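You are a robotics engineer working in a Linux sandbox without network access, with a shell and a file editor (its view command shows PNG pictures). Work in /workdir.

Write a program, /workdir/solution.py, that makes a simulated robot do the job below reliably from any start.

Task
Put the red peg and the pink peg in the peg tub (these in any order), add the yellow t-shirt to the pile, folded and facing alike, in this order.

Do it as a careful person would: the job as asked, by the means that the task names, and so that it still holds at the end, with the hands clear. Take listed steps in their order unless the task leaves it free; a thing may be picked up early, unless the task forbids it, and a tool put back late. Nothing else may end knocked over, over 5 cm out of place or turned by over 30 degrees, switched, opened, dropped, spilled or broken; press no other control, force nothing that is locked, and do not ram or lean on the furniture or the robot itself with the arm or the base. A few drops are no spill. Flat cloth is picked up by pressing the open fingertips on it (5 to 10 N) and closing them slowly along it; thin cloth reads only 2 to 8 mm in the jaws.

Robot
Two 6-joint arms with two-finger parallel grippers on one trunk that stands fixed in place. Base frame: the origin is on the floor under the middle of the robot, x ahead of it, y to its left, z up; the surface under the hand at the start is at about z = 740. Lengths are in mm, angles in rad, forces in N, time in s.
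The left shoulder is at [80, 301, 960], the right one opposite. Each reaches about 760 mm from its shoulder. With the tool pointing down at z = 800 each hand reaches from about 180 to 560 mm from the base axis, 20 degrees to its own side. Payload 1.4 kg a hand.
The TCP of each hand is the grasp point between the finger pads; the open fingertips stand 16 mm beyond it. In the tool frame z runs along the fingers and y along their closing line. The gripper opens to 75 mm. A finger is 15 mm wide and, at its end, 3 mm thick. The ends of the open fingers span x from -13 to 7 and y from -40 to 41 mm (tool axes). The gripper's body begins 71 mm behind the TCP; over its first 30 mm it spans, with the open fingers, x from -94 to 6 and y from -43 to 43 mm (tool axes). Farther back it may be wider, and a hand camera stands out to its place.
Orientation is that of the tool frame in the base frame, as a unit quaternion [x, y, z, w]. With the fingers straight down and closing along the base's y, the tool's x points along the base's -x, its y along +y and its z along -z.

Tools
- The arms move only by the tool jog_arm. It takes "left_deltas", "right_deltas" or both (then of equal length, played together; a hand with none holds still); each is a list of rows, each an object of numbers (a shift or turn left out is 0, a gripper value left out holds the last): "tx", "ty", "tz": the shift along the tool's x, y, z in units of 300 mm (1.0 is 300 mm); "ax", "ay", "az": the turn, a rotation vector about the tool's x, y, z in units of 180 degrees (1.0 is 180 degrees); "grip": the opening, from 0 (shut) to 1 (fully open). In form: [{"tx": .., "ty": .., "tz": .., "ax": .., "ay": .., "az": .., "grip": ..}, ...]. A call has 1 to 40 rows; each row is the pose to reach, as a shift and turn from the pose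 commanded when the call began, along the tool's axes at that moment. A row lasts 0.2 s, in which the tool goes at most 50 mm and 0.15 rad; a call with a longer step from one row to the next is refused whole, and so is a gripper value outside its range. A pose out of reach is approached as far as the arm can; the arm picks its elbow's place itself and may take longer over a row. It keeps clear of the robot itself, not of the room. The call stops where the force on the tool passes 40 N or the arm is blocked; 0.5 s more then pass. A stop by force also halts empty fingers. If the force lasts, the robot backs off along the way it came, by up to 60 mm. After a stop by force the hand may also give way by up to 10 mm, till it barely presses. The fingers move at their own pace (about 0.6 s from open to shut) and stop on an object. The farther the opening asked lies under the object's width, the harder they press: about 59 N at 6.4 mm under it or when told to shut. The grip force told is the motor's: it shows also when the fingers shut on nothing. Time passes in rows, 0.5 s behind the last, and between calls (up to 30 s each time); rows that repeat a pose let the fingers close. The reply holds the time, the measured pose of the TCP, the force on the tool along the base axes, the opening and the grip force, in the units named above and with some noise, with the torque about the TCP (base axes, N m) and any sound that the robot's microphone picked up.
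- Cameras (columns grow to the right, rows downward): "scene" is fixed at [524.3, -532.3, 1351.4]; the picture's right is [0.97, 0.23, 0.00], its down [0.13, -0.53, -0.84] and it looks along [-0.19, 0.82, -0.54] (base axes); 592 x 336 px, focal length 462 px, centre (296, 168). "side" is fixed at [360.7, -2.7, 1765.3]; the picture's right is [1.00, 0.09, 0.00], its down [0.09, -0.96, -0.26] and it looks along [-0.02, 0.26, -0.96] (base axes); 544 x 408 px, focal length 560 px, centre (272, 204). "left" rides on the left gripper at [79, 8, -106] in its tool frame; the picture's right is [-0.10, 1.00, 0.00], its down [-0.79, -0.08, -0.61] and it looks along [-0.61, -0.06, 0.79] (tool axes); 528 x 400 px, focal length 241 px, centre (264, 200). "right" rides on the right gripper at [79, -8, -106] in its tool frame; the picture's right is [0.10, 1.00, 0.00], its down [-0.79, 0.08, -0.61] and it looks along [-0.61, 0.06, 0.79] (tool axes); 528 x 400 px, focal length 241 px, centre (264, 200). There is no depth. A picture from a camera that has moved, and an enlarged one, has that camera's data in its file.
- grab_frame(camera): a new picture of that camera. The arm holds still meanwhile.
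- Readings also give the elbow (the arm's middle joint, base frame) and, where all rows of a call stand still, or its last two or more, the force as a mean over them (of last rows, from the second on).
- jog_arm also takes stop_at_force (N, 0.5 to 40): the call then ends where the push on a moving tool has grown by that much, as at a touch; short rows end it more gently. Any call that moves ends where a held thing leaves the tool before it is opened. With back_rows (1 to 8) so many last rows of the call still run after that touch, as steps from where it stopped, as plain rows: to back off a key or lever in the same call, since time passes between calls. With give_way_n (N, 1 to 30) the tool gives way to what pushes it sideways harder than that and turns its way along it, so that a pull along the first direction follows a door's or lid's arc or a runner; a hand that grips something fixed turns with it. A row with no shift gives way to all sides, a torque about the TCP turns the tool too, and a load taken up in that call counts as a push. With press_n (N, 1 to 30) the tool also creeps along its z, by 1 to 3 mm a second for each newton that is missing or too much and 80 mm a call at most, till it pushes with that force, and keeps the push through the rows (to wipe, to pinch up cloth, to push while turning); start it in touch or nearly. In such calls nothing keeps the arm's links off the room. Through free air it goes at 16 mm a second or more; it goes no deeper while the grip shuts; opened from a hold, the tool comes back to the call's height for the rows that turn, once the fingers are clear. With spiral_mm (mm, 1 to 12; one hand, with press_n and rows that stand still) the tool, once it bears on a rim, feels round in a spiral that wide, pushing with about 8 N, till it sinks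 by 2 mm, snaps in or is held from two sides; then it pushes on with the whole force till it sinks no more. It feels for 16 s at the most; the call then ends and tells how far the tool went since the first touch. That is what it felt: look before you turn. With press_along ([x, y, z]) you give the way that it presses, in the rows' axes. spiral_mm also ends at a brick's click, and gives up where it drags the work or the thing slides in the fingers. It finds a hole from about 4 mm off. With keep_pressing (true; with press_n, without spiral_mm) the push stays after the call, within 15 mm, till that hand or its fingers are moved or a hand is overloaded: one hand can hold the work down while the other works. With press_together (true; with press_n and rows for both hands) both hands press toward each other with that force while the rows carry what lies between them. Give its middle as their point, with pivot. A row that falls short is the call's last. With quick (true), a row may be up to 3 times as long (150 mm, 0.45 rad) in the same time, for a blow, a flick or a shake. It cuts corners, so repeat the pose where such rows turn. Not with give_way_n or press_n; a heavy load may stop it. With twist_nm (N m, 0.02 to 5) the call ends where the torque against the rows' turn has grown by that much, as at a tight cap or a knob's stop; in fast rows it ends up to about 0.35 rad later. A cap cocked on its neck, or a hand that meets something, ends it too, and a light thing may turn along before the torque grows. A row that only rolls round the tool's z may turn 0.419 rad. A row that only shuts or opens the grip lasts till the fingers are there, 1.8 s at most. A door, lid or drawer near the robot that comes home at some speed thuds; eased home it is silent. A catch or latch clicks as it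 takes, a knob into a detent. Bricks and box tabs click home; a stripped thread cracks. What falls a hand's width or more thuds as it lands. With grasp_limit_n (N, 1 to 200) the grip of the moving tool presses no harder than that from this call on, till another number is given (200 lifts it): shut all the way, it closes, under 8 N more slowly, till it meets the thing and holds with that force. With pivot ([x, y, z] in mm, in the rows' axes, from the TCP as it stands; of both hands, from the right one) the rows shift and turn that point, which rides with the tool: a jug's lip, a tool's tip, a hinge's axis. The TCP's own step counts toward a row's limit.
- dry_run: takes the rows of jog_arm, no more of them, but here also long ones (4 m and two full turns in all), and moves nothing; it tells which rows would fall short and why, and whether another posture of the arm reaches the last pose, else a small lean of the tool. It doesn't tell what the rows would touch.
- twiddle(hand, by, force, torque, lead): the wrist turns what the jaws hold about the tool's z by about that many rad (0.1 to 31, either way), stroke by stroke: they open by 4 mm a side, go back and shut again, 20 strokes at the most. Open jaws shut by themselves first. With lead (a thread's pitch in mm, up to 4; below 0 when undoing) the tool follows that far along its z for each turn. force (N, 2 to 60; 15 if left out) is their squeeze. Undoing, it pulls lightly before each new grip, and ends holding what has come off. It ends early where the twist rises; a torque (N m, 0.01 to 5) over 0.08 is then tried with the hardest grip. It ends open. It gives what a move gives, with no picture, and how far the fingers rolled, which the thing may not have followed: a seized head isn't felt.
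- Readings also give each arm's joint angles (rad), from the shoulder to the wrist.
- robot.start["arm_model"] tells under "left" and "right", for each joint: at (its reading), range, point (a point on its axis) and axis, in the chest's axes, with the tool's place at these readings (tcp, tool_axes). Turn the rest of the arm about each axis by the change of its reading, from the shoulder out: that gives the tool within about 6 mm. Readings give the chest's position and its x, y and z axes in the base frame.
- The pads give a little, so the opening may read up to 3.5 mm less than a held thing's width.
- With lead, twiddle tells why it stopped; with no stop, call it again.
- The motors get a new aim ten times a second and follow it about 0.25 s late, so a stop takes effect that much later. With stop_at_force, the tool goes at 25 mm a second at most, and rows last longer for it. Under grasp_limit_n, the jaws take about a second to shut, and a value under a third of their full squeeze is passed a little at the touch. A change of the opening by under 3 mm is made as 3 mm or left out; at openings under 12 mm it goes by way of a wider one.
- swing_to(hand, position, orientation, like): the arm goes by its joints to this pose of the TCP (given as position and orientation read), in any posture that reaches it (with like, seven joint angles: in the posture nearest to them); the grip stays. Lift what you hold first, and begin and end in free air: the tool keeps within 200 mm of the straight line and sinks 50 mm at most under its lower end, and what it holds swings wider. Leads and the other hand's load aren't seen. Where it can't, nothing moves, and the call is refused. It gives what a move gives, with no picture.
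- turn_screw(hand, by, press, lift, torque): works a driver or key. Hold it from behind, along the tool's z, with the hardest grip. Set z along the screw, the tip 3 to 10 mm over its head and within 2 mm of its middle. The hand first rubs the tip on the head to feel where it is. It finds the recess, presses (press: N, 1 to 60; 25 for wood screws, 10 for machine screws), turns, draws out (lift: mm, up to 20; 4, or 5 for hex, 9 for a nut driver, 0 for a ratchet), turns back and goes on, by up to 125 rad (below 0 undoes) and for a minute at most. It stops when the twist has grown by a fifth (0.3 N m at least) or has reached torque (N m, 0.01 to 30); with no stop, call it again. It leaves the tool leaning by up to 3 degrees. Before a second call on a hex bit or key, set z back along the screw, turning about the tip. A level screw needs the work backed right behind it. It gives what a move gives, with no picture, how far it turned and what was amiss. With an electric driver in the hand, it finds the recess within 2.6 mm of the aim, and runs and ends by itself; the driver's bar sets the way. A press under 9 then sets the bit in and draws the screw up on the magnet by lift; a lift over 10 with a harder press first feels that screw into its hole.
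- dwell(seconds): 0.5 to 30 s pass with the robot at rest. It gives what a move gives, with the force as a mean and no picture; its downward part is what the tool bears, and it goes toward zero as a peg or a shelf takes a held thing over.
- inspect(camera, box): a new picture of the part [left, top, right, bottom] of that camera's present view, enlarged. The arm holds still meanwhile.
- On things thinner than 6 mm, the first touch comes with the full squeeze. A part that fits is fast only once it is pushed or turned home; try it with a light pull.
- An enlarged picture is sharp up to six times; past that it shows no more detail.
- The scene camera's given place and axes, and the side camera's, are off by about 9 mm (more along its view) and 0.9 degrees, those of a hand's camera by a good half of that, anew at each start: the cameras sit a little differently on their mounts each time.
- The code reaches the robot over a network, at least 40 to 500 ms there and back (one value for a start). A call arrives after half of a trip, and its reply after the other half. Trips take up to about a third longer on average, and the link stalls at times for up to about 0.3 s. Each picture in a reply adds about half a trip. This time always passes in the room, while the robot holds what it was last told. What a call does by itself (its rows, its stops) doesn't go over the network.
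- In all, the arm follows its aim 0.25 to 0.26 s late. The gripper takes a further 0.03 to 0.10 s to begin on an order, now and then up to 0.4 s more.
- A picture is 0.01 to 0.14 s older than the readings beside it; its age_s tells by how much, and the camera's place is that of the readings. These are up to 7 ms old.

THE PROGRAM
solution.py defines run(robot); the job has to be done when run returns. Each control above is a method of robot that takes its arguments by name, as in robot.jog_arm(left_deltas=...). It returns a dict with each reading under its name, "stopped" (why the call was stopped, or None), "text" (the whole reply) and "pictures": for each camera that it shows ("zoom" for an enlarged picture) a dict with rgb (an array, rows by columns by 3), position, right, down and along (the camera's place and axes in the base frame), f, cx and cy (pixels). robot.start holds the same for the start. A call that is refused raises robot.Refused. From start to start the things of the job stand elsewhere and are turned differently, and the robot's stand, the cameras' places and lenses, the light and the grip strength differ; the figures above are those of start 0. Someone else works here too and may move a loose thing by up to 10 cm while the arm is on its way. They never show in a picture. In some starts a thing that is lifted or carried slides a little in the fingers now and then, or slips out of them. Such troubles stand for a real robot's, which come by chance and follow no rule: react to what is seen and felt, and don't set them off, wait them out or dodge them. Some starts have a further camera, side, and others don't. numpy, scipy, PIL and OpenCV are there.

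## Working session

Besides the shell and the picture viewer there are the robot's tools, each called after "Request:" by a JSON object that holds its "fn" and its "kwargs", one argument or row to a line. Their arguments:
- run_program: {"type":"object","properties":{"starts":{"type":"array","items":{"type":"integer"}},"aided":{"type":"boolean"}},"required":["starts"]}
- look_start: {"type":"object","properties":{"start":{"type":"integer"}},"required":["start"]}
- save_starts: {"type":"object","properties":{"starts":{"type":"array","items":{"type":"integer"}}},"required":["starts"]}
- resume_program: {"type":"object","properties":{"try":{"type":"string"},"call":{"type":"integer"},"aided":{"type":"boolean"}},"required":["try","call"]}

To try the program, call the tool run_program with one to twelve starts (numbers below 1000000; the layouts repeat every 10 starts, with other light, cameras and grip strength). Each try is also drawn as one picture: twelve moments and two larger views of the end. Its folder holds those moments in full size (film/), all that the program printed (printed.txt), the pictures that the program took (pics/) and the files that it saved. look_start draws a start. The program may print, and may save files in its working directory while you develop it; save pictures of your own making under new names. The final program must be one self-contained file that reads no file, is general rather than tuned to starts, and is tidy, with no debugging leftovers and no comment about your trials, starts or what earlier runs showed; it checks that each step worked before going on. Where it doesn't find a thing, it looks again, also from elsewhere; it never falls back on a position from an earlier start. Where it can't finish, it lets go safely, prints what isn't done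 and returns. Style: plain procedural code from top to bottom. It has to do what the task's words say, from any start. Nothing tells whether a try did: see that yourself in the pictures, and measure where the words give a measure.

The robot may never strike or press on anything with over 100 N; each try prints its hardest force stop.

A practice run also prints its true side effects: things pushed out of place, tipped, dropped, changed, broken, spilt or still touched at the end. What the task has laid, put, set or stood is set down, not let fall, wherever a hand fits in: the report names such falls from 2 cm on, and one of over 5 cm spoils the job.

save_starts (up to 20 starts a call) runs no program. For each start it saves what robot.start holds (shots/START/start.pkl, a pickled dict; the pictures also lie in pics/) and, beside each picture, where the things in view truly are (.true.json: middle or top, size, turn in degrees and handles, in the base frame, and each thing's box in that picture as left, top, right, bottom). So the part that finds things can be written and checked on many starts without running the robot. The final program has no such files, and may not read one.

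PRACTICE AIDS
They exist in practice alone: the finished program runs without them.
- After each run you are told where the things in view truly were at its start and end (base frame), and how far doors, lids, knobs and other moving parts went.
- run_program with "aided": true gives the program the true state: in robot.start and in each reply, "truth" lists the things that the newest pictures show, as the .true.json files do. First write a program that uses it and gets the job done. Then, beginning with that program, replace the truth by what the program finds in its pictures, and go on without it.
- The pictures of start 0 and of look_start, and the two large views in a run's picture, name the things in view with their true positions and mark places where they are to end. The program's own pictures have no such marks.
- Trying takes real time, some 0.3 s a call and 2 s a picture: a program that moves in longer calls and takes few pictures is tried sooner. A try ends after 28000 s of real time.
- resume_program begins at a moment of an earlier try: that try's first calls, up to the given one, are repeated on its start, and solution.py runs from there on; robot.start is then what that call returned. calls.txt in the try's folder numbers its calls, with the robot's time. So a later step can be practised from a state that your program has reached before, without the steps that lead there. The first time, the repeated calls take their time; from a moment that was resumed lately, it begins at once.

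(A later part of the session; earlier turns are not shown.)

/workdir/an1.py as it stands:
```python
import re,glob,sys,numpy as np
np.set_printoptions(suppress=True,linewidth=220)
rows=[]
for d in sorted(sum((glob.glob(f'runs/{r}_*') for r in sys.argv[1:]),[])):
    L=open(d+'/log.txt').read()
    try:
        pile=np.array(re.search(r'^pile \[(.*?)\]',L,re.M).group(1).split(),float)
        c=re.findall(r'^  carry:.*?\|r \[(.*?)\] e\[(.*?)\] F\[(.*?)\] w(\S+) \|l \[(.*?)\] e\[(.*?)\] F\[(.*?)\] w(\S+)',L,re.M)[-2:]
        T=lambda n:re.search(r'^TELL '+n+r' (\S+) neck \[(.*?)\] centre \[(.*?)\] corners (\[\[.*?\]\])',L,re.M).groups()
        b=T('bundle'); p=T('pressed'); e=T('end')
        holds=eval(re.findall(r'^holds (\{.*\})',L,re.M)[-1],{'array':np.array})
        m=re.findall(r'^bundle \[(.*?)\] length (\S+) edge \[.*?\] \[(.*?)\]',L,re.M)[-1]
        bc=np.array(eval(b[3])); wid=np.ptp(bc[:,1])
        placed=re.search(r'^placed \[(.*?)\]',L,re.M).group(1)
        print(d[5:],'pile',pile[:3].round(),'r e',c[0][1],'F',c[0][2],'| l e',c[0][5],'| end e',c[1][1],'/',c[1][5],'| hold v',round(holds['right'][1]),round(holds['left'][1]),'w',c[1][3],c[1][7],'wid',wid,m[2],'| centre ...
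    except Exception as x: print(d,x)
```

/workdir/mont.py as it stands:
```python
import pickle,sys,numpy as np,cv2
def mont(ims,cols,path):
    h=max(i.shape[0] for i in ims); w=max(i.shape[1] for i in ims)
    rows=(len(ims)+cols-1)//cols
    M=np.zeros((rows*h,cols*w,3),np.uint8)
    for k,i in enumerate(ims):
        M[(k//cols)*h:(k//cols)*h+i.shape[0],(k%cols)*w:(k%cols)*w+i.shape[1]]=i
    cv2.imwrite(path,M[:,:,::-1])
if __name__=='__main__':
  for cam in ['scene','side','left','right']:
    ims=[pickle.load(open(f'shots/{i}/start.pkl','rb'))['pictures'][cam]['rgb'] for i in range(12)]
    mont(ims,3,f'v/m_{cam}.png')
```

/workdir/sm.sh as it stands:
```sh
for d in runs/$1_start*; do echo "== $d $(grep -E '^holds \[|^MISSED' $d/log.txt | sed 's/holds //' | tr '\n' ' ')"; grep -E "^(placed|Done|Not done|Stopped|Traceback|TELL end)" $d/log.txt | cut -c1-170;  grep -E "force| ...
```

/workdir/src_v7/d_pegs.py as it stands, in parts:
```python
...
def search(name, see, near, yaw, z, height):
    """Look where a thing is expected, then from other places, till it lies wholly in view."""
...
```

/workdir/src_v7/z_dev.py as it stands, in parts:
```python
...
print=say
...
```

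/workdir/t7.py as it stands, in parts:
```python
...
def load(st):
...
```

Request:
{"fn": "run_program", "kwargs": {
  "starts": [100,101,102,103,104,105,106,107,108,109,110,112],
  "aided": true
}}

```text
start 100: the program ran to its end; ended at 448 s after 197 calls; force stops 0; side effects: none; picture: runs/044_start100/film.png
truly, at the start (base frame, mm): red peg middle [286.0, 262.0, 748.0], turned -32.0 degrees; peg tub middle [622.0, 402.0, 757.0], turned -75.0 degrees; pink peg middle [454.0, 266.0, 748.0], turned -16.0 degrees; yellow t-shirt middle [491.0, 50.0, 742.0], its own corners (two of the hem, then the upper outer ends) [[259.0, -117.0, 742.0], [260.0, 216.0, 742.0], [606.0, 302.0, 743.0], [606.0, -203.0, 743.0]], the middle of its top edge [694.0, 50.0, 742.0], 100% lying open; folded blue t-shirt middle [376.0, 452.0, 771.0], turned -88.0 degrees; folded white t-shirt middle [374.0, 456.0, 750.0], turned -91.0 degrees; side panel middle [285.0, -345.0, 768.0], turned -90.0 degrees; side panel middle [337.0, -345.0, 768.0], turned -90.0 degrees; green roof middle [425.0, -341.0, 750.0], turned -90.0 degrees
truly, at the end (base frame, mm): red peg middle [642.0, 404.0, 752.0], turned 105.0 degrees; peg tub middle [623.0, 402.0, 757.0], turned -75.0 degrees; pink peg middle [616.0, 403.0, 753.0], turned 103.0 degrees; yellow t-shirt middle [365.0, 448.0, 793.0], its own corners (two of the hem, then the upper outer ends) [[444.0, 462.0, 785.0], [459.0, 428.0, 792.0], [396.0, 501.0, 802.0], [392.0, 528.0, 795.0]], the middle of its top edge [484.0, 460.0, 783.0], 28% lying open; side panel middle [285.0, -345.0, 768.0], turned -90.0 degrees; side panel middle [337.0, -345.0, 768.0], turned -90.0 degrees; folded blue t-shirt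 middle [378.0, 448.0, 771.0], turned -85.0 degrees; folded white t-shirt middle [378.0, 451.0, 750.0], turned -86.0 degrees; long bench middle [295.0, -500.0, 749.0], turned -90.0 degrees; green roof middle [425.0, -341.0, 750.0], turned -90.0 degrees; long bench middle [295.0, -615.0, 749.0], turned -90.0 degrees; floor board middle [548.0, -445.0, 779.0], turned -90.0 degrees; driver seat middle [295.0, -710.0, 757.0], turned -90.0 degrees

start 101: the program ran to its end; ended at 378 s after 201 calls; force stops 0; side effects: none; picture: runs/044_start101/film.png
truly, at the start (base frame, mm): red peg middle [249.0, 363.0, 748.0], turned 19.0 degrees; peg tub middle [612.0, 552.0, 757.0], turned 76.0 degrees; pink peg middle [387.0, 326.0, 748.0], turned 36.0 degrees; yellow t-shirt middle [441.0, 100.0, 742.0], its own corners (two of the hem, then the upper outer ends) [[209.0, -67.0, 742.0], [210.0, 266.0, 742.0], [556.0, 352.0, 743.0], [556.0, -153.0, 743.0]], the middle of its top edge [644.0, 100.0, 742.0], 100% lying open; folded blue t-shirt middle [378.0, 548.0, 771.0], turned -101.0 degrees; folded white t-shirt middle [376.0, 548.0, 750.0], turned -104.0 degrees; side panel middle [287.0, -295.0, 768.0], turned -90.0 degrees; side panel middle [235.0, -295.0, 768.0], turned -90.0 degrees; green roof middle [375.0, -291.0, 750.0], turned -90.0 degrees
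truly, at the end (base frame, mm): red peg middle [630.0, 554.0, 752.0], turned 77.0 degrees; peg tub middle [615.0, 552.0, 757.0], turned 76.0 degrees; pink peg middle [609.0, 555.0, 752.0], turned 72.0 degrees; yellow t-shirt middle [376.0, 553.0, 794.0], its own corners (two of the hem, then the upper outer ends) [[473.0, 571.0, 789.0], [463.0, 515.0, 792.0], [415.0, 604.0, 804.0], [418.0, 627.0, 805.0]], the middle of its top edge [486.0, 542.0, 783.0], 27% lying open; side panel middle [287.0, -295.0, 768.0], turned -90.0 degrees; side panel middle [235.0, -295.0, 768.0], turned -90.0 degrees; long bench middle [245.0, -450.0, 749.0], turned -90.0 degrees; green roof middle [375.0, -291.0, 750.0], turned -90.0 degrees; folded blue t-shirt middle [380.0, 544.0, 771.0], turned -93.0 degrees; folded white t-shirt middle [378.0, 542.0, 750.0], turned -94.0 degrees; long bench middle [245.0, -565.0, 749.0], turned -90.0 degrees; floor board middle [498.0, -395.0, 779.0], turned -90.0 degrees; driver seat middle [245.0, -660.0, 757.0], turned -90.0 degrees; leaflet middle [643.0, -560.0, 873.0], turned -90.0 degrees

start 102: the program ran to its end; ended at 417 s after 198 calls; force stops 0; side effects: none; picture: runs/044_start102/film.png
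truly, at the start (base frame, mm): red peg middle [305.0, 283.0, 748.0], turned 0.0 degrees; peg tub middle [717.0, 515.0, 757.0], turned -89.0 degrees; pink peg middle [313.0, 244.0, 748.0], turned -3.0 degrees; yellow t-shirt middle [491.0, 50.0, 742.0], its own corners (two of the hem, then the upper outer ends) [[259.0, -117.0, 742.0], [260.0, 216.0, 742.0], [606.0, 302.0, 743.0], [606.0, -203.0, 743.0]], the middle of its top edge [694.0, 50.0, 742.0], 100% lying open; folded blue t-shirt middle [401.0, 462.0, 771.0], turned -86.0 degrees; folded white t-shirt middle [402.0, 468.0, 750.0], turned -89.0 degrees; side panel middle [285.0, -345.0, 768.0], turned -90.0 degrees; side panel middle [337.0, -345.0, 768.0], turned -90.0 degrees; green roof middle [425.0, -341.0, 750.0], turned -90.0 degrees
truly, at the end (base frame, mm): red peg middle [721.0, 516.0, 752.0], turned 111.0 degrees; peg tub middle [706.0, 512.0, 757.0], turned -86.0 degrees; pink peg middle [698.0, 514.0, 752.0], turned 101.0 degrees; yellow t-shirt middle [391.0, 456.0, 793.0], its own corners (two of the hem, then the upper outer ends) [[493.0, 501.0, 783.0], [462.0, 423.0, 793.0], [424.0, 511.0, 801.0], [406.0, 540.0, 802.0]], the middle of its top edge [504.0, 476.0, 784.0], 27% lying open; side panel middle [285.0, -345.0, 768.0], turned -90.0 degrees; side panel middle [337.0, -345.0, 768.0], turned -90.0 degrees; folded blue t-shirt middle [401.0, 456.0, 771.0], turned -83.0 degrees; folded white t-shirt middle [401.0, 461.0, 750.0], turned -84.0 degrees; long bench middle [295.0, -500.0, 749.0], turned -90.0 degrees; green roof middle [425.0, -341.0, 750.0], turned -90.0 degrees; long bench middle [295.0, -615.0, 749.0], turned -90.0 degrees; floor board middle [548.0, -445.0, 779.0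], turned -90.0 degrees; driver seat middle [295.0, -710.0, 757.0], turned -90.0 degrees; windscreen frame middle [295.0, -765.0, 768.0], turned -90.0 degrees

start 103: the program ran to its end; ended at 374 s after 191 calls; force stops 0; side effects: none; picture: runs/044_start103/film.png
truly, at the start (base frame, mm): red peg middle [311.0, 307.0, 748.0], turned 2.0 degrees; peg tub middle [645.0, 447.0, 757.0], turned 120.0 degrees; pink peg middle [416.0, 334.0, 748.0], turned -7.0 degrees; yellow t-shirt middle [491.0, 100.0, 742.0], its own corners (two of the hem, then the upper outer ends) [[259.0, -67.0, 742.0], [260.0, 266.0, 742.0], [606.0, 352.0, 743.0], [606.0, -153.0, 743.0]], the middle of its top edge [694.0, 100.0, 742.0], 100% lying open; folded blue t-shirt middle [384.0, 492.0, 771.0], turned -82.0 degrees; folded white t-shirt middle [384.0, 500.0, 750.0], turned -84.0 degrees; side panel middle [285.0, -295.0, 768.0], turned -90.0 degrees; side panel middle [337.0, -295.0, 768.0], turned -90.0 degrees; green roof middle [425.0, -291.0, 750.0], turned -90.0 degrees
truly, at the end (base frame, mm): red peg middle [664.0, 460.0, 752.0], turned 117.0 degrees; peg tub middle [647.0, 447.0, 757.0], turned 120.0 degrees; pink peg middle [638.0, 447.0, 752.0], turned 120.0 degrees; yellow t-shirt middle [380.0, 494.0, 794.0], its own corners (two of the hem, then the upper outer ends) [[473.0, 515.0, 783.0], [480.0, 475.0, 794.0], [413.0, 552.0, 803.0], [394.0, 577.0, 795.0]], the middle of its top edge [491.0, 514.0, 787.0], 27% lying open; side panel middle [285.0, -295.0, 768.0], turned -90.0 degrees; side panel middle [337.0, -295.0, 768.0], turned -90.0 degrees; long bench middle [295.0, -450.0, 749.0], turned -90.0 degrees; folded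 blue t-shirt middle [384.0, 486.0, 771.0], turned -79.0 degrees; folded white t-shirt middle [384.0, 492.0, 750.0], turned -79.0 degrees; green roof middle [425.0, -291.0, 750.0], turned -90.0 degrees; long bench middle [295.0, -565.0, 749.0], turned -90.0 degrees; floor board middle [548.0, -395.0, 779.0], turned -90.0 degrees; driver seat middle [295.0, -660.0, 757.0], turned -90.0 degrees; windscreen frame middle [295.0, -715.0, 768.0], turned -90.0 degrees

start 104: the program ran to its end; ended at 376 s after 193 calls; force stops 0; side effects: none; picture: runs/044_start104/film.png
truly, at the start (base frame, mm): red peg middle [295.0, 330.0, 748.0], turned 8.0 degrees; peg tub middle [663.0, 443.0, 757.0], turned 142.0 degrees; pink peg middle [411.0, 286.0, 748.0], turned -7.0 degrees; yellow t-shirt middle [491.0, 100.0, 742.0], its own corners (two of the hem, then the upper outer ends) [[259.0, -67.0, 742.0], [260.0, 266.0, 742.0], [606.0, 352.0, 743.0], [606.0, -153.0, 743.0]], the middle of its top edge [694.0, 100.0, 742.0], 100% lying open; folded blue t-shirt middle [403.0, 480.0, 771.0], turned -81.0 degrees; folded white t-shirt middle [403.0, 489.0, 750.0], turned -84.0 degrees; side panel middle [285.0, -295.0, 768.0], turned -90.0 degrees; side panel middle [337.0, -295.0, 768.0], turned -90.0 degrees; green roof middle [425.0, -291.0, 750.0], turned -90.0 degrees
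truly, at the end (base frame, mm): red peg middle [677.0, 455.0, 752.0], turned -41.0 degrees; peg tub middle [665.0, 443.0, 757.0], turned 141.0 degrees; pink peg middle [657.0, 441.0, 752.0], turned -32.0 degrees; yellow t-shirt middle [383.0, 480.0, 794.0], its own corners (two of the hem, then the upper outer ends) [[467.0, 501.0, 784.0], [483.0, 449.0, 792.0], [417.0, 535.0, 804.0], [394.0, 560.0, 803.0]], the middle of its top edge [498.0, 493.0, 783.0], 27% lying open; side panel middle [285.0, -295.0, 768.0], turned -90.0 degrees; side panel middle [337.0, -295.0, 768.0], turned -90.0 degrees; long bench middle [295.0, -450.0, 749.0], turned -90.0 degrees; folded blue t-shirt middle [401.0, 475.0, 771.0], turned -80.0 degrees; folded white t-shirt middle [403.0, 481.0, 750.0], turned -80.0 degrees; green roof middle [425.0, -291.0, 750.0], turned -90.0 degrees; long bench middle [295.0, -565.0, 749.0], turned -90.0 degrees; driver seat middle [295.0, -660.0, 757.0], turned -90.0 degrees; floor board middle [548.0, -395.0, 779.0], turned -90.0 degrees; windscreen frame middle [295.0, -715.0, 768.0], turned -90.0 degrees

start 105: the program ran to its end; ended at 429 s after 211 calls; force stops 0; side effects: none; picture: runs/044_start105/film.png
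truly, at the start (base frame, mm): red peg middle [303.0, 308.0, 748.0], turned 7.0 degrees; peg tub middle [664.0, 558.0, 757.0], turned -90.0 degrees; pink peg middle [409.0, 339.0, 748.0], turned 17.0 degrees; yellow t-shirt middle [491.0, 100.0, 742.0], its own corners (two of the hem, then the upper outer ends) [[260.0, -67.0, 742.0], [260.0, 266.0, 742.0], [606.0, 352.0, 743.0], [606.0, -152.0, 743.0]], the middle of its top edge [694.0, 100.0, 742.0], 100% lying open; folded blue t-shirt middle [373.0, 487.0, 771.0], turned -89.0 degrees; folded white t-shirt middle [371.0, 490.0, 750.0], turned -91.0 degrees; side panel middle [285.0, -295.0, 768.0], turned -90.0 degrees; side panel middle [337.0, -295.0, 768.0], turned -90.0 degrees; green roof middle [425.0, -291.0, 750.0], turned -90.0 degrees
truly, at the end (base frame, mm): red peg middle [671.0, 555.0, 752.0], turned 91.0 degrees; peg tub middle [654.0, 553.0, 757.0], turned -88.0 degrees; pink peg middle [626.0, 553.0, 753.0], turned 93.0 degrees; yellow t-shirt middle [354.0, 473.0, 794.0], its own corners (two of the hem, then the upper outer ends) [[454.0, 498.0, 783.0], [427.0, 440.0, 794.0], [391.0, 516.0, 805.0], [366.0, 540.0, 808.0]], the middle of its top edge [470.0, 486.0, 787.0], 27% lying open; side panel middle [285.0, -295.0, 768.0], turned -90.0 degrees; side panel middle [337.0, -295.0, 768.0], turned -90.0 degrees; long bench middle [295.0, -450.0, 749.0], turned -90.0 degrees; folded blue t-shirt middle [370.0, 483.0, 771.0], turned -88.0 degrees; folded white t-shirt middle [371.0, 485.0, 750.0], turned -88.0 degrees; green roof middle [425.0, -291.0, 750.0], turned -90.0 degrees; long bench middle [295.0, -565.0, 749.0], turned -90.0 degrees; floor board middle [548.0, -400.0, 779.0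], turned -91.0 degrees; driver seat middle [295.0, -660.0, 757.0], turned -90.0 degrees; windscreen frame middle [295.0, -715.0, 768.0], turned -90.0 degrees

start 106: the program ran to its end; ended at 426 s after 205 calls; force stops 0; side effects: none; picture: runs/044_start106/film.png
truly, at the start (base frame, mm): red peg middle [276.0, 341.0, 748.0], turned -11.0 degrees; peg tub middle [609.0, 493.0, 757.0], turned -164.0 degrees; pink peg middle [375.0, 341.0, 748.0], turned 0.0 degrees; yellow t-shirt middle [441.0, 150.0, 742.0], its own corners (two of the hem, then the upper outer ends) [[210.0, -17.0, 742.0], [210.0, 316.0, 742.0], [556.0, 402.0, 743.0], [556.0, -103.0, 743.0]], the middle of its top edge [644.0, 150.0, 742.0], 100% lying open; folded blue t-shirt middle [351.0, 541.0, 771.0], turned -90.0 degrees; folded white t-shirt middle [349.0, 543.0, 750.0], turned -93.0 degrees; side panel middle [287.0, -245.0, 768.0], turned -90.0 degrees; side panel middle [235.0, -245.0, 768.0], turned -90.0 degrees; green roof middle [375.0, -241.0, 750.0], turned -90.0 degrees
truly, at the end (base frame, mm): red peg middle [607.0, 511.0, 752.0], turned 15.0 degrees; peg tub middle [615.0, 494.0, 757.0], turned -164.0 degrees; pink peg middle [615.0, 489.0, 753.0], turned 18.0 degrees; yellow t-shirt middle [333.0, 529.0, 794.0], its own corners (two of the hem, then the upper outer ends) [[426.0, 561.0, 783.0], [428.0, 507.0, 790.0], [367.0, 580.0, 806.0], [361.0, 608.0, 807.0]], the middle of its top edge [450.0, 538.0, 783.0], 28% lying open; long bench middle [245.0, -400.0, 749.0], turned -90.0 degrees; side panel middle [287.0, -245.0, 768.0], turned -90.0 degrees; side panel middle [235.0, -245.0, 768.0], turned -90.0 degrees; long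 bench middle [245.0, -515.0, 749.0], turned -90.0 degrees; green roof middle [375.0, -241.0, 750.0], turned -90.0 degrees; folded blue t-shirt middle [348.0, 537.0, 771.0], turned -88.0 degrees; folded white t-shirt middle [350.0, 539.0, 750.0], turned -88.0 degrees; floor board middle [498.0, -345.0, 779.0], turned -90.0 degrees; driver seat middle [245.0, -610.0, 757.0], turned -90.0 degrees; windscreen frame middle [245.0, -665.0, 768.0], turned -90.0 degrees; leaflet middle [643.0, -510.0, 873.0], turned -90.0 degrees

start 107: the program ran to its end; ended at 394 s after 195 calls; force stops 0; side effects: none; picture: runs/044_start107/film.png
truly, at the start (base frame, mm): red peg middle [326.0, 288.0, 748.0], turned -3.0 degrees; peg tub middle [620.0, 589.0, 757.0], turned 71.0 degrees; pink peg middle [446.0, 307.0, 748.0], turned 21.0 degrees; yellow t-shirt middle [491.0, 100.0, 742.0], its own corners (two of the hem, then the upper outer ends) [[259.0, -67.0, 742.0], [260.0, 266.0, 742.0], [606.0, 352.0, 743.0], [606.0, -153.0, 743.0]], the middle of its top edge [694.0, 100.0, 742.0], 100% lying open; folded blue t-shirt middle [386.0, 492.0, 771.0], turned -81.0 degrees; folded white t-shirt middle [385.0, 501.0, 750.0], turned -83.0 degrees; side panel middle [285.0, -295.0, 768.0], turned -90.0 degrees; side panel middle [337.0, -295.0, 768.0], turned -90.0 degrees; green roof middle [425.0, -291.0, 750.0], turned -90.0 degrees
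truly, at the end (base frame, mm): red peg middle [630.0, 576.0, 752.0], turned 66.0 degrees; peg tub middle [609.0, 587.0, 757.0], turned 73.0 degrees; pink peg middle [602.0, 588.0, 752.0], turned 63.0 degrees; yellow t-shirt middle [378.0, 478.0, 794.0], its own corners (two of the hem, then the upper outer ends) [[465.0, 506.0, 783.0], [470.0, 458.0, 792.0], [411.0, 523.0, 804.0], [400.0, 563.0, 804.0]], the middle of its top edge [494.0, 494.0, 783.0], 27% lying open; side panel middle [285.0, -295.0, 768.0], turned -90.0 degrees; side panel middle [337.0, -295.0, 768.0], turned -90.0 degrees; long bench middle [295.0, -450.0, 749.0], turned -90.0 degrees; folded blue t-shirt middle [386.0, 486.0, 771.0], turned -80.0 degrees; folded white t-shirt middle [386.0, 493.0, 750.0], turned -81.0 degrees; green roof middle [425.0, -291.0, 750.0], turned -90.0 degrees; long bench middle [295.0, -565.0, 749.0], turned -90.0 degrees; floor board middle [548.0, -395.0, 779.0], turned -90.0 degrees; driver seat middle [295.0, -660.0, 757.0], turned -90.0 degrees; windscreen frame middle [295.0, -715.0, 768.0], turned -90.0 degrees

start 108: the program ran to its end; ended at 398 s after 206 calls; force stops 0; side effects: none; picture: runs/044_start108/film.png
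truly, at the start (base frame, mm): red peg middle [283.0, 376.0, 748.0], turned -16.0 degrees; peg tub middle [704.0, 444.0, 757.0], turned -6.0 degrees; pink peg middle [418.0, 365.0, 748.0], turned 5.0 degrees; yellow t-shirt middle [491.0, 150.0, 742.0], its own corners (two of the hem, then the upper outer ends) [[260.0, -17.0, 742.0], [260.0, 316.0, 742.0], [606.0, 402.0, 743.0], [606.0, -102.0, 743.0]], the middle of its top edge [694.0, 150.0, 742.0], 100% lying open; folded blue t-shirt middle [397.0, 542.0, 771.0], turned -76.0 degrees; folded white t-shirt middle [396.0, 551.0, 750.0], turned -78.0 degrees; side panel middle [285.0, -245.0, 768.0], turned -90.0 degrees; side panel middle [337.0, -245.0, 768.0], turned -90.0 degrees; green roof middle [425.0, -241.0, 750.0], turned -90.0 degrees
truly, at the end (base frame, mm): red peg middle [712.0, 455.0, 752.0], turned -36.0 degrees; peg tub middle [706.0, 446.0, 757.0], turned -7.0 degrees; pink peg middle [701.0, 438.0, 756.0], turned -31.0 degrees; yellow t-shirt middle [396.0, 526.0, 792.0], its own corners (two of the hem, then the upper outer ends) [[473.0, 574.0, 783.0], [470.0, 502.0, 794.0], [415.0, 585.0, 802.0], [400.0, 616.0, 796.0]], the middle of its top edge [508.0, 562.0, 783.0], 29% lying open; long bench middle [295.0, -400.0, 749.0], turned -90.0 degrees; side panel middle [285.0, -245.0, 768.0], turned -90.0 degrees; side panel middle [337.0, -245.0, 768.0], turned -90.0 degrees; long bench middle [295.0, -515.0, 749.0], turned -90.0 degrees; folded blue t-shirt middle [407.0, 536.0, 771.0], turned -74.0 degrees; green roof middle [425.0, -241.0, 750.0], turned -90.0 degrees; folded white t-shirt middle [406.0, 535.0, 750.0], turned -74.0 degrees; driver seat middle [295.0, -610.0, 757.0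], turned -90.0 degrees; floor board middle [548.0, -346.0, 779.0], turned -90.0 degrees; windscreen frame middle [295.0, -665.0, 768.0], turned -90.0 degrees

start 109: the program ran to its end; ended at 441 s after 204 calls; force stops 0; side effects: none; picture: runs/044_start109/film.png
truly, at the start (base frame, mm): red peg middle [277.0, 243.0, 748.0], turned -9.0 degrees; peg tub middle [656.0, 547.0, 757.0], turned 112.0 degrees; pink peg middle [338.0, 290.0, 748.0], turned 0.0 degrees; yellow t-shirt middle [491.0, 50.0, 742.0], its own corners (two of the hem, then the upper outer ends) [[259.0, -117.0, 742.0], [260.0, 216.0, 742.0], [606.0, 302.0, 743.0], [606.0, -203.0, 743.0]], the middle of its top edge [694.0, 50.0, 742.0], 100% lying open; folded blue t-shirt middle [391.0, 433.0, 771.0], turned -82.0 degrees; folded white t-shirt middle [391.0, 441.0, 750.0], turned -85.0 degrees; side panel middle [285.0, -345.0, 768.0], turned -90.0 degrees; side panel middle [337.0, -345.0, 768.0], turned -90.0 degrees; green roof middle [425.0, -341.0, 750.0], turned -90.0 degrees
truly, at the end (base frame, mm): red peg middle [669.0, 556.0, 752.0], turned 121.0 degrees; peg tub middle [652.0, 546.0, 757.0], turned 114.0 degrees; pink peg middle [640.0, 541.0, 753.0], turned 123.0 degrees; yellow t-shirt middle [380.0, 435.0, 794.0], its own corners (two of the hem, then the upper outer ends) [[464.0, 461.0, 783.0], [452.0, 398.0, 791.0], [409.0, 489.0, 807.0], [398.0, 515.0, 793.0]], the middle of its top edge [493.0, 452.0, 783.0], 27% lying open; side panel middle [285.0, -345.0, 768.0], turned -90.0 degrees; side panel middle [337.0, -345.0, 768.0], turned -90.0 degrees; folded blue t-shirt middle [393.0, 430.0, 771.0], turned -80.0 degrees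; folded white t-shirt middle [393.0, 434.0, 750.0], turned -81.0 degrees; long bench middle [295.0, -500.0, 749.0], turned -90.0 degrees; green roof middle [425.0, -341.0, 750.0], turned -90.0 degrees; long bench middle [295.0, -615.0, 749.0], turned -90.0 degrees; floor board middle [548.0, -445.0, 779.0], turned -90.0 degrees; driver seat middle [295.0, -710.0, 757.0], turned -90.0 degrees

start 110: the program ran to its end; ended at 458 s after 211 calls; force stops 0; side effects: none; picture: runs/044_start110/film.png
truly, at the start (base frame, mm): red peg middle [286.0, 262.0, 748.0], turned -32.0 degrees; peg tub middle [622.0, 402.0, 757.0], turned -75.0 degrees; pink peg middle [454.0, 266.0, 748.0], turned -16.0 degrees; yellow t-shirt middle [491.0, 50.0, 742.0], its own corners (two of the hem, then the upper outer ends) [[259.0, -117.0, 742.0], [260.0, 216.0, 742.0], [606.0, 302.0, 743.0], [606.0, -203.0, 743.0]], the middle of its top edge [694.0, 50.0, 742.0], 100% lying open; folded blue t-shirt middle [376.0, 452.0, 771.0], turned -88.0 degrees; folded white t-shirt middle [374.0, 456.0, 750.0], turned -91.0 degrees; side panel middle [285.0, -345.0, 768.0], turned -90.0 degrees; side panel middle [337.0, -345.0, 768.0], turned -90.0 degrees; green roof middle [425.0, -341.0, 750.0], turned -90.0 degrees
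truly, at the end (base frame, mm): red peg middle [646.0, 411.0, 752.0], turned 107.0 degrees; peg tub middle [622.0, 402.0, 757.0], turned -75.0 degrees; pink peg middle [614.0, 401.0, 752.0], turned 109.0 degrees; yellow t-shirt middle [367.0, 446.0, 793.0], its own corners (two of the hem, then the upper outer ends) [[460.0, 469.0, 788.0], [459.0, 411.0, 791.0], [410.0, 497.0, 802.0], [399.0, 530.0, 799.0]], the middle of its top edge [482.0, 454.0, 783.0], 27% lying open; side panel middle [285.0, -345.0, 768.0], turned -90.0 degrees; side panel middle [337.0, -345.0, 768.0], turned -90.0 degrees; folded blue t-shirt middle [375.0, 446.0, 771.0], turned -86.0 degrees; folded white t-shirt middle [376.0, 450.0, 750.0], turned -86.0 degrees; long bench middle [295.0, -500.0, 749.0], turned -90.0 degrees; green roof middle [425.0, -341.0, 750.0], turned -90.0 degrees; long bench middle [295.0, -615.0, 749.0], turned -90.0 degrees; floor board middle [548.0, -445.0, 779.0], turned -90.0 degrees; driver seat middle [295.0, -710.0, 757.0], turned -90.0 degrees

start 112: the program ran to its end; ended at 399 s after 198 calls; force stops 0; side effects: none; picture: runs/044_start112/film.png
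truly, at the start (base frame, mm): red peg middle [305.0, 283.0, 748.0], turned 0.0 degrees; peg tub middle [717.0, 515.0, 757.0], turned -89.0 degrees; pink peg middle [313.0, 244.0, 748.0], turned -3.0 degrees; yellow t-shirt middle [491.0, 50.0, 742.0], its own corners (two of the hem, then the upper outer ends) [[259.0, -117.0, 742.0], [260.0, 216.0, 742.0], [606.0, 302.0, 743.0], [606.0, -203.0, 743.0]], the middle of its top edge [694.0, 50.0, 742.0], 100% lying open; folded blue t-shirt middle [401.0, 462.0, 771.0], turned -86.0 degrees; folded white t-shirt middle [402.0, 468.0, 750.0], turned -89.0 degrees; side panel middle [285.0, -345.0, 768.0], turned -90.0 degrees; side panel middle [337.0, -345.0, 768.0], turned -90.0 degrees; green roof middle [425.0, -341.0, 750.0], turned -90.0 degrees
truly, at the end (base frame, mm): red peg middle [729.0, 519.0, 752.0], turned 99.0 degrees; peg tub middle [708.0, 513.0, 757.0], turned -86.0 degrees; pink peg middle [706.0, 514.0, 752.0], turned 94.0 degrees; yellow t-shirt middle [387.0, 447.0, 793.0], its own corners (two of the hem, then the upper outer ends) [[476.0, 474.0, 787.0], [461.0, 388.0, 796.0], [426.0, 500.0, 804.0], [408.0, 528.0, 796.0]], the middle of its top edge [504.0, 470.0, 783.0], 28% lying open; side panel middle [285.0, -345.0, 768.0], turned -90.0 degrees; side panel middle [337.0, -345.0, 768.0], turned -90.0 degrees; folded blue t-shirt middle [402.0, 458.0, 771.0], turned -83.0 degrees; long bench middle [295.0, -500.0, 749.0], turned -90.0 degrees; folded white t-shirt middle [404.0, 461.0, 750.0], turned -84.0 degrees; green roof middle [425.0, -341.0, 750.0], turned -90.0 degrees; long bench middle [295.0, -615.0, 749.0], turned -90.0 degrees; floor board middle [548.0, -445.0, 779.0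], turned -90.0 degrees; driver seat middle [295.0, -710.0, 757.0], turned -90.0 degrees
```

```bash
cd /workdir && sh sm.sh 044 && python3 an1.py 044 && python3 rr.py 4 1.5 -165,165,-160,160,797 044 placed; grep -h "realigned" runs/044_*/log.txt | sort | uniq -c
```

```text
== runs/044_start100 MISSED ['left'] [0.0, 2.1] [2.5, 2.1] [2.3, 2.3] [3.1, 2.5] [7.6, 6.9] 
placed [ -2.  -5. -13. -12.]
Done.
TELL end 815.0 neck [107.   3.] centre [-13.   1.] corners [[-99, -100], [97, -88], [98, 90], [-122, 84]] ends [[67, 8], [79, -27], [23, 51], [21, 78]] 0.28
== runs/044_start101 [2.5, 2.5] [2.5, 2.3] [3.7, 2.8] MISSED ['right'] [5.8, 2.3] [5.8, 7.4] 
placed [14. -7. -3. -5.]
Done.
TELL end 819.0 neck [106.   4.] centre [-4.  9.] corners [[-91, -76], [93, -83], [99, 102], [-105, 75]] ends [[91, 32], [84, -25], [32, 62], [34, 85]] 0.27
== runs/044_start102 [2.2, 2.4] [2.4, 3.1] [3.6, 2.6] MISSED ['left'] [4.2, 7.5] [7.0, 7.3] 
placed [  6.  -4.  -6. -10.]
Done.
TELL end 818.0 neck [105.   7.] centre [-10.   1.] corners [[-95, -86], [78, -98], [98, 88], [-115, 83]] ends [[97, 33], [57, -40], [30, 52], [15, 83]] 0.27
== runs/044_start103 [1.8, 2.2] [2.5, 3.0] [3.9, 2.6] MISSED ['left'] [4.6, 2.9] [7.0, 2.9] 
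placed [11.  3.  3. -3.]
Done.
TELL end 815.0 neck [110.   7.] centre [-2.  9.] corners [[-103, -67], [80, -98], [103, 94], [-105, 93]] ends [[93, 11], [92, -29], [41, 59], [27, 87]] 0.27
== runs/044_start104 [1.9, 1.7] [3.1, 2.4] [2.9, 2.4] MISSED ['left'] [4.6, 6.0] [7.7, 4.3] 
placed [ -3. -13.   3.  -7.]
Done.
TELL end 818.0 neck [99.  1.] centre [-17.   8.] corners [[-104, -80], [82, -83], [94, 91], [-124, 83]] ends [[70, 14], [76, -40], [26, 56], [8, 85]] 0.27
== runs/044_start105 [1.9, 2.6] [1.9, 2.6] [2.6, 3.0] [2.6, 2.2] MISSED ['left'] [3.7, 6.3] [5.2, 5.9] 
placed [  0. -14. -10. -12.]
Done.
TELL end 816.0 neck [100.  -0.] centre [-16.  -9.] corners [[-98, -111], [84, -93], [85, 87], [-122, 66]] ends [[84, 12], [55, -45], [22, 32], [-2, 57]] 0.27
== runs/044_start106 [3.0, 2.7] [2.2, 3.4] [3.1, 2.1] MISSED ['left'] [4.6, 7.3] [6.3, 7.2] 
placed [ -2. -12. -20. -12.]
Done.
TELL end 817.0 neck [102.  -3.] centre [-15.  -7.] corners [[-94, -110], [95, -93], [82, 91], [-123, 72]] ends [[79, 21], [79, -33], [20, 42], [15, 71]] 0.28
== runs/044_start107 [1.8, 2.3] [2.6, 2.2] [3.8, 2.4] MISSED ['right', 'left'] [3.2, 2.2] [7.7, 8.1] 
placed [  5.  -4. -14. -18.]
Done.
TELL end 816.0 neck [108. -11.] centre [-9. -6.] corners [[-99, -90], [88, -97], [101, 82], [-115, 72]] ends [[81, 6], [78, -42], [31, 32], [27, 73]] 0.27
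== runs/044_start108 [1.8, 1.8] [2.4, 3.0] [3.0, 2.4] MISSED ['left'] [4.2, 6.3] [7.5, 6.3] 
placed [ -1. -11.  -9. -11.]
Done.
TELL end 812.0 neck [104.  -3.] centre [-13.  -7.] corners [[-98, -109], [94, -85], [94, 85], [-123, 74]] ends [[74, 18], [51, -50], [21, 45], [15, 79]] 0.29
== runs/044_start109 MISSED ['left'] [0.0, 2.5] [2.6, 2.5] [2.3, 3.2] [3.7, 2.3] MISSED ['left'] [3.7, 6.7] [4.9, 6.7] 
placed [  2. -10.   0. -10.]
Done.
TELL end 817.0 neck [102.   4.] centre [-12.   7.] corners [[-99, -86], [89, -75], [97, 94], [-112, 83]] ends [[75, 18], [53, -42], [26, 55], [20, 83]] 0.27
== runs/044_start110 [2.3, 2.3] [3.4, 2.3] [2.3, 3.0] [3.8, 2.3] MISSED ['left'] [4.2, 4.6] [7.2, 4.6] 
placed [  5.  -5.  -5. -10.]
Done.
TELL end 813.0 neck [107.   1.] centre [-8.  1.] corners [[-100, -90], [86, -92], [103, 90], [-116, 73]] ends [[86, 17], [81, -41], [38, 48], [30, 82]] 0.27
== runs/044_start112 [1.7, 2.3] [2.3, 3.4] [3.1, 2.9] MISSED ['left'] [4.2, 4.5] [6.2, 4.5] 
placed [ -5. -10.  -7. -13.]
Done.
TELL end 812.0 neck [103.  -1.] centre [-16.  -9.] corners [[-107, -106], [92, -86], [98, 79], [-126, 69]] ends [[75, 7], [50, -77], [29, 39], [14, 69]] 0.28
044_start100 pile [412. 252.   7.] r e  -1  -3 -12 F 1 1 3 | l e -4  0 -3 | end e 2 0 1 /  0 -2  2 | hold v -22 -40 w 6.5 4.2 wid 274 234. 264. | centre -12.  -5. placed  -2.  -5. -13. -12. end -13.   1.
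044_start101 pile [400. 237.  10.] r e  -2   0 -14 F 2 0 4 | l e -2 -1 -5 | end e 1 3 3 / -5 -2 -1 | hold v -36 -37 w 6.9 5.8 wid 255 231. 258. | centre -5. -2. placed 14. -7. -3. -5. end -4.  9.
044_start102 pile [413. 250.   7.] r e   0  -1 -13 F 2 1 3 | l e -4  0 -3 | end e 2 2 2 / -2 -1  2 | hold v -21 -51 w 6.6 7.0 wid 259 236. 258. | centre -9. -4. placed   6.  -4.  -6. -10. end -10.   1.
044_start103 pile [415. 243.   7.] r e  -1  -1 -14 F 1 0 3 | l e -4  0 -4 | end e  0 -1  0 / -4  1  0 | hold v -26 -50 w 2.3 6.8 wid 264 233. 261. | centre -4.  4. placed 11.  3.  3. -3. end -2.  9.
044_start104 pile [430. 254.  11.] r e  -2  -2 -15 F 1 2 4 | l e -4 -1 -2 | end e 1 1 2 / -3  1  0 | hold v -22 -56 w 3.6 7.7 wid 279 236. 268. | centre -16.   0. placed  -3. -13.   3.  -7. end -17.   8.
044_start105 pile [423. 248.   5.] r e   0  -1 -12 F 2 2 4 | l e -3  0 -3 | end e 3 2 3 / -5 -2  1 | hold v -23 -45 w 4.4 5.2 wid 257 234. 264. | centre -17. -10. placed   0. -14. -10. -12. end -16.  -9.
044_start106 pile [417. 269.   8.] r e   1  -2 -14 F 1 1 2 | l e -3 -3 -1 | end e 2 2 1 / -4 -1  0 | hold v -24 -43 w 6.5 6.1 wid 251 234. 255. | centre -15. -12. placed  -2. -12. -20. -12. end -15.  -7.
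044_start107 pile [410. 250.   9.] r e   1  -1 -12 F 1 1 4 | l e -3 -1 -2 | end e 4 2 4 / -1  0  3 | hold v -37 -51 w 7.3 7.4 wid 272 235. 266. | centre  -9. -11. placed   5.  -4. -14. -18. end -9. -6.
044_start108 pile [421. 268.   8.] r e  -1  -2 -13 F  1 -1  4 | l e -4 -4 -2 | end e 3 2 4 / -1 -4  1 | hold v -22 -52 w 4.8 7.2 wid 268 234. 265. | centre -13.  -8. placed  -1. -11.  -9. -11. end -13.  -7.
044_start109 pile [404. 246.  10.] r e  -1  -1 -14 F 2 0 4 | l e -4 -4 -2 | end e 1 4 3 / -4 -2 -2 | hold v -23 -46 w 4.3 4.8 wid 257 234. 263. | centre -12.  -0. placed   2. -10.   0. -10. end -12.   7.
044_start110 pile [414. 249.  10.] r e   0   1 -12 F 0 1 3 | l e -2 -1 -4 | end e 2 2 4 /  0 -1  2 | hold v -23 -48 w 4.2 6.8 wid 269 235. 263. | centre -7. -5. placed   5.  -5.  -5. -10. end -8.  1.
044_start112 pile [400. 238.   5.] r e   0  -3 -14 F  2 -1  4 | l e -2  1 -3 | end e 0 4 5 / -2  0  1 | hold v -22 -45 w 4.0 5.1 wid 270 237. 265. | centre -16.  -9. placed  -5. -10.  -7. -13. end -16.  -9.
12
      2 realigned False
```

View /workdir/v/p.png

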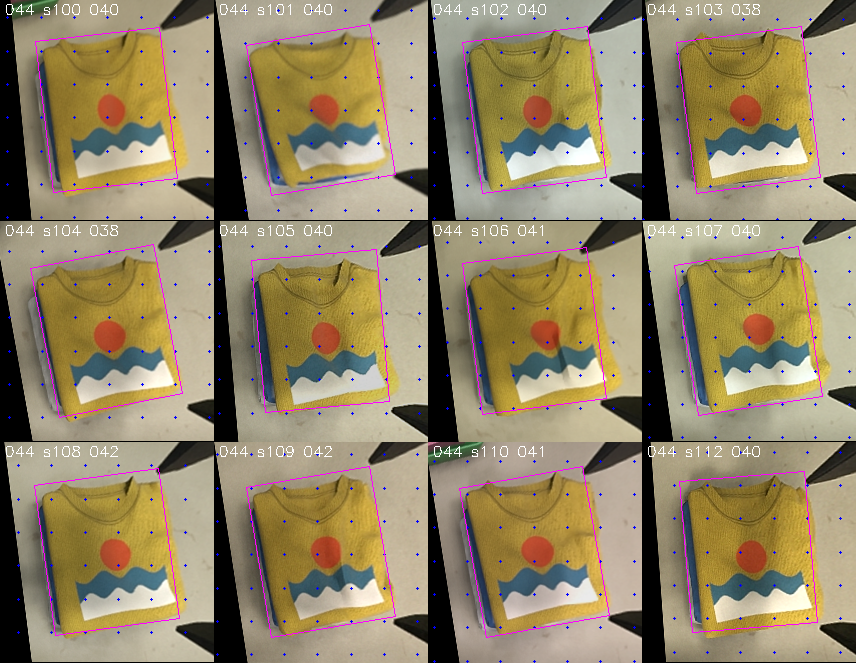

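```bash
cd /workdir && cat > an5.py <<'E'
import re,glob,sys,numpy as np
np.set_printoptions(suppress=True,linewidth=220)
for r in sys.argv[1:]:
  for name in ('pressed','end'):
    A=[]
    for d in sorted(glob.glob(f'runs/{r}_*')):
        L=open(d+'/log.txt').read()
        m=re.search(r'^TELL '+name+r' (\S+) neck \[(.*?)\] centre \[(.*?)\] corners (\[\[.*?\]\])',L,re.M)
        if not m: continue
        g=m.groups(); c=np.array(eval(g[3]))
        c=c[[np.argmax(c@s) for s in ((-1,-1),(1,-1),(1,1),(-1,1))]]
        A.append(np.r_[float(g[0]),np.array(g[1].split(),float),np.array(g[2].split(),float),c.ravel()])
    A=np.array(A); print(r,name,len(A),'top neck centre NR FR FL NL'); print('  med',np.median(A,0).round()); print('  sd ',A.std(0).round())
E
python3 an5.py 031 032 038 044; for r in 027 031 032 038 044; do echo $r; cat runs/${r}_*/log.txt | grep -E "^  [a-z_]+:[0-9]+ t=" | sed -E 's/.* w[0-9.]+ ?//' | cut -c1-60 | sed -E 's/[0-9.]+/N/g' | sort | uniq -c | sort -rn | head -6; done; grep -c "MISSED" runs/038_*/log.txt | tr '\n' ' '; python3 -c "
import json,glob
for t in json.load(open(glob.glob('shots/0/pics/*scene*.true.json')[0])):
    if 'shirt' in t['name']: print(t)"
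```

```text
031 pressed 12 top neck centre NR FR FL NL
  med [ 817.  100.   12.  -14.    2.  -96.  -91.   89.  -88.   84.  100. -126.   74.]
  sd  [ 3.  5.  9.  6.  7.  3. 12.  6.  8.  7.  6.  7.  8.]
031 end 12 top neck centre NR FR FL NL
  med [ 817.  100.   19.  -14.   12.  -98.  -78.   87.  -79.   84.  106. -124.   87.]
  sd  [ 3.  5. 12.  6.  9.  4. 13.  6.  8.  8.  8.  8. 10.]
032 pressed 12 top neck centre NR FR FL NL
  med [ 815.  100.   -0.  -12.   -4.  -94. -104.   92. -100.   88.   92. -122.   72.]
  sd  [ 2.  3.  7.  4.  6.  6. 12.  7.  7.  7.  5.  7.  6.]
032 end 12 top neck centre NR FR FL NL
  med [ 815.  102.    1.  -12.   -3.  -96.  -96.   90.  -97.   88.   94. -121.   76.]
  sd  [ 2.  3. 10.  4.  9.  6. 15.  7. 10.  7.  7.  7. 10.]
038 pressed 12 top neck centre NR FR FL NL
  med [ 815.  107.    1.   -7.   -2.  -90. -100.   96.  -96.   98.   87. -114.   75.]
  sd  [ 2.  4.  9.  5.  7.  7. 12.  9.  9.  7.  4.  7.  8.]
038 end 12 top neck centre NR FR FL NL
  med [ 815.  108.    4.   -8.    4.  -91.  -92.   96.  -93.  100.   92. -113.   84.]
  sd  [ 2.  5.  8.  6. 10.  7. 15. 12. 15.  9.  8.  8. 11.]
044 pressed 12 top neck centre NR FR FL NL
  med [ 816.  104.   -2.  -12.   -5.  -96.  -98.   91.  -92.   97.   87. -120.   70.]
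  sd  [ 2.  3.  5.  4.  5.  4. 12. 11. 10.  6.  4.  7.  6.]
044 end 12 top neck centre NR FR FL NL
  med [ 816.  104.    1.  -12.    1.  -99.  -90.   88.  -90.   98.   90. -119.   74.]
  sd  [ 2.  3.  5.  5.  7.  4. 14.  6.  7.  6.  6.  7.  8.]
027
   1107 
031
   1378 
      1 stopped in row N (left hand): the held thing left the tool; 
032
   1390 
      1 stopped in row N (left hand): the held thing left the tool; 
038
   1408 
      1 stopped in row N (left hand): the force on the tool passed i
044
   1419 
      1 stopped in row N (left hand): the held thing left the tool; 
runs/038_start80/log.txt:0 runs/038_start81/log.txt:0 runs/038_start82/log.txt:1 runs/038_start83/log.txt:0 runs/038_start84/log.txt:0 runs/038_start85/log.txt:1 runs/038_start86/log.txt:0 runs/038_start87/log.txt:0 runs/038_start88/log.txt:1 runs/038_start89/log.txt:0 runs/038_start98/log.txt:1 runs/038_start99/log.txt:2 Traceback (most recent call last):
  File "<string>", line 4, in <module>
    if 'shirt' in t['name']: print(t)
                  ~^^^^^^^^
TypeError: string indices must be integers, not 'str'
```

View /workdir/runs/044_start106/film.png

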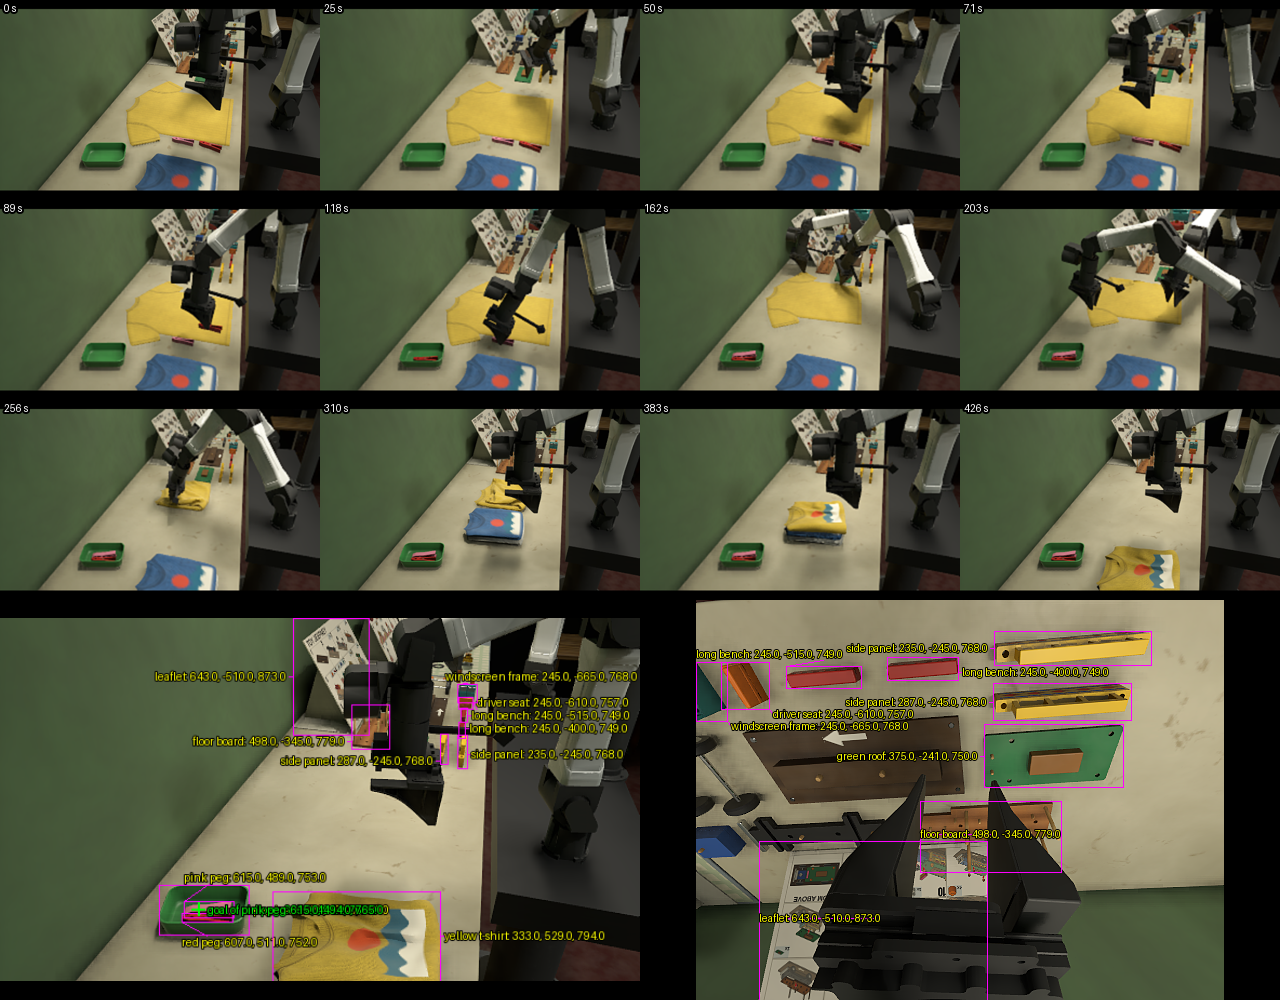

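```bash
cd /workdir && grep -B2 -A6 "held thing left" runs/044_*/log.txt runs/032_*/log.txt runs/031_*/log.txt | cut -c1-260 | head -50; cat sv.py | head -30
```

```text
runs/044_start110/log.txt-holds [2.3, 2.3]
runs/044_start110/log.txt-holds {'right': array([ 333.74444378, -236.07745639]), 'left': array([  62.73123841, -150.06070015])}
runs/044_start110/log.txt:  drag_by_side:1015 t=167.2 r=388 |r [ 585 -218  745] e[-3  3 -1] F[2 1 1] w2.3 |l [ 316 -128  750] e[-2  7 -3] F[-1  1  0] w0.8 stopped in row 6 (left hand): the held thing left the tool; the commanded pose is now the measured one
runs/044_start110/log.txt-  let_go:924 t=169.6 r=421 |r [ 516 -238  820] e[0 1 0] F[10  2  0] w23.9 |l [ 295 -108  828] e[ 0 -2  2] F[ 5 -8 -1] w23.6 
runs/044_start110/log.txt-  rest:379 t=173.4 r=426 |r [ 272 -361  933] e[ 2 -2  3] F[8 0 3] w23.9 |l [271 361 931] e[1 1 1] F[-7 -2 -4] w23.6 
runs/044_start110/log.txt-  rest:382 t=174.3 r=428 |r [ 267 -360  931] e[-3  0  1] F[ 7 -2  2] w23.9 
runs/044_start110/log.txt-realigned False
runs/044_start110/log.txt-  rest:382 t=175.3 r=429 |l [268 362 932] e[-2  2  2] F[-6 -2 -3] w23.6 
runs/044_start110/log.txt-realigned False
--
runs/032_start69/log.txt-holds [1.9, 2.2]
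runs/032_start69/log.txt-holds {'right': array([ 333.81468902, -236.14721638]), 'left': array([  56.95945296, -146.19015128])}
runs/032_start69/log.txt:  drag_by_side:1002 t=152.5 r=356 |r [ 589 -221  746] e[ 0  0 -2] F[1 0 0] w1.9 |l [ 311 -131  752] e[-1  0  1] F[0 1 0] w0.0 stopped in row 6 (left hand): the held thing left the tool; the commanded pose is now the measured one
runs/032_start69/log.txt-  let_go:912 t=154.8 r=382 |r [ 519 -241  825] e[0 1 5] F[10  3 -1] w24.0 |l [ 290 -113  828] e[-1 -4  1] F[ 5 -8 -1] w24.0 
runs/032_start69/log.txt-  rest:367 t=158.4 r=386 |r [ 269 -359  930] e[-1  1  0] F[6 0 1] w24.0 |l [274 361 928] e[ 3  1 -2] F[-6 -2 -4] w24.0 
runs/032_start69/log.txt-  go:351 t=162.0 r=389 |l [424  65 998] e[-1 -3 -2] F[-10   8  -7] w74.9 
runs/032_start69/log.txt-  view029_left
runs/032_start69/log.txt-  rest:367 t=167.2 r=396 |l [271 361 929] e[ 1  1 -1] F[6 1 2] w74.9 
runs/032_start69/log.txt-flat [257.4  49.   -0.7] [260.   35.5  -2.9] 0.99 1.0
--
runs/031_start53/log.txt-holds [2.1, 2.3]
runs/031_start53/log.txt-holds {'right': array([ 330.91372235, -234.25609542]), 'left': array([  68.3763254 , -146.65247695])}
runs/031_start53/log.txt:  drag_by_side:1002 t=170.2 r=301 |r [ 578 -174  741] e[-8 46 -4] F[-1  0 -1] w2.3 |l [318 -86 750] e[-6 45  0] F[ 0  1 -1] w0.2 stopped in row 6 (left hand): the held thing left the tool; the commanded pose is now the measured one
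runs/031_start53/log.txt-  let_go:912 t=172.7 r=321 |r [ 508 -202  819] e[-1 -1  3] F[10  2  0] w24.3 |l [297 -68 829] e[ 1 -3  3] F[ 6 -6 -1] w24.2 
runs/031_start53/log.txt-  rest:367 t=176.4 r=326 |r [ 271 -361  929] e[ 1 -1 -1] F[7 0 1] w24.3 |l [272 361 929] e[ 1  1 -1] F[-7 -4 -3] w24.2 
runs/031_start53/log.txt-  go:351 t=180.1 r=331 |l [ 421  105 1000] e[-1 -3  0] F[-10   7  -8] w75.0 
runs/031_start53/log.txt-  view027_left
runs/031_start53/log.txt-  rest:367 t=186.2 r=340 |l [268 360 931] e[-2  0  1] F[6 1 2] w75.0 
runs/031_start53/log.txt-flat [245.8 102.4  -0.6] [247.6  80.5  -2.1] 0.9833333333333333 1.0
import glob,pickle,cv2,sys,numpy as np
from rr import views
from mont import mont
ims=[]
for d in sorted(glob.glob(f'/workdir/runs/{sys.argv[1]}_start*')):
    for n in views(d,sys.argv[2])[-1:]:
        v=pickle.load(open(f'{d}/{n}.pkl','rb')); im=v['rgb'][::-1,::-1][110:400,40:490].copy(); im=np.clip(im*(200/np.percentile(im.max(2),90)),0,255).astype('u1')
        cv2.putText(im,d[-7:],(4,14),0,.5,(255,255,255)); ims.append(im)
mont(ims,4,'/workdir/v/p.png')
```

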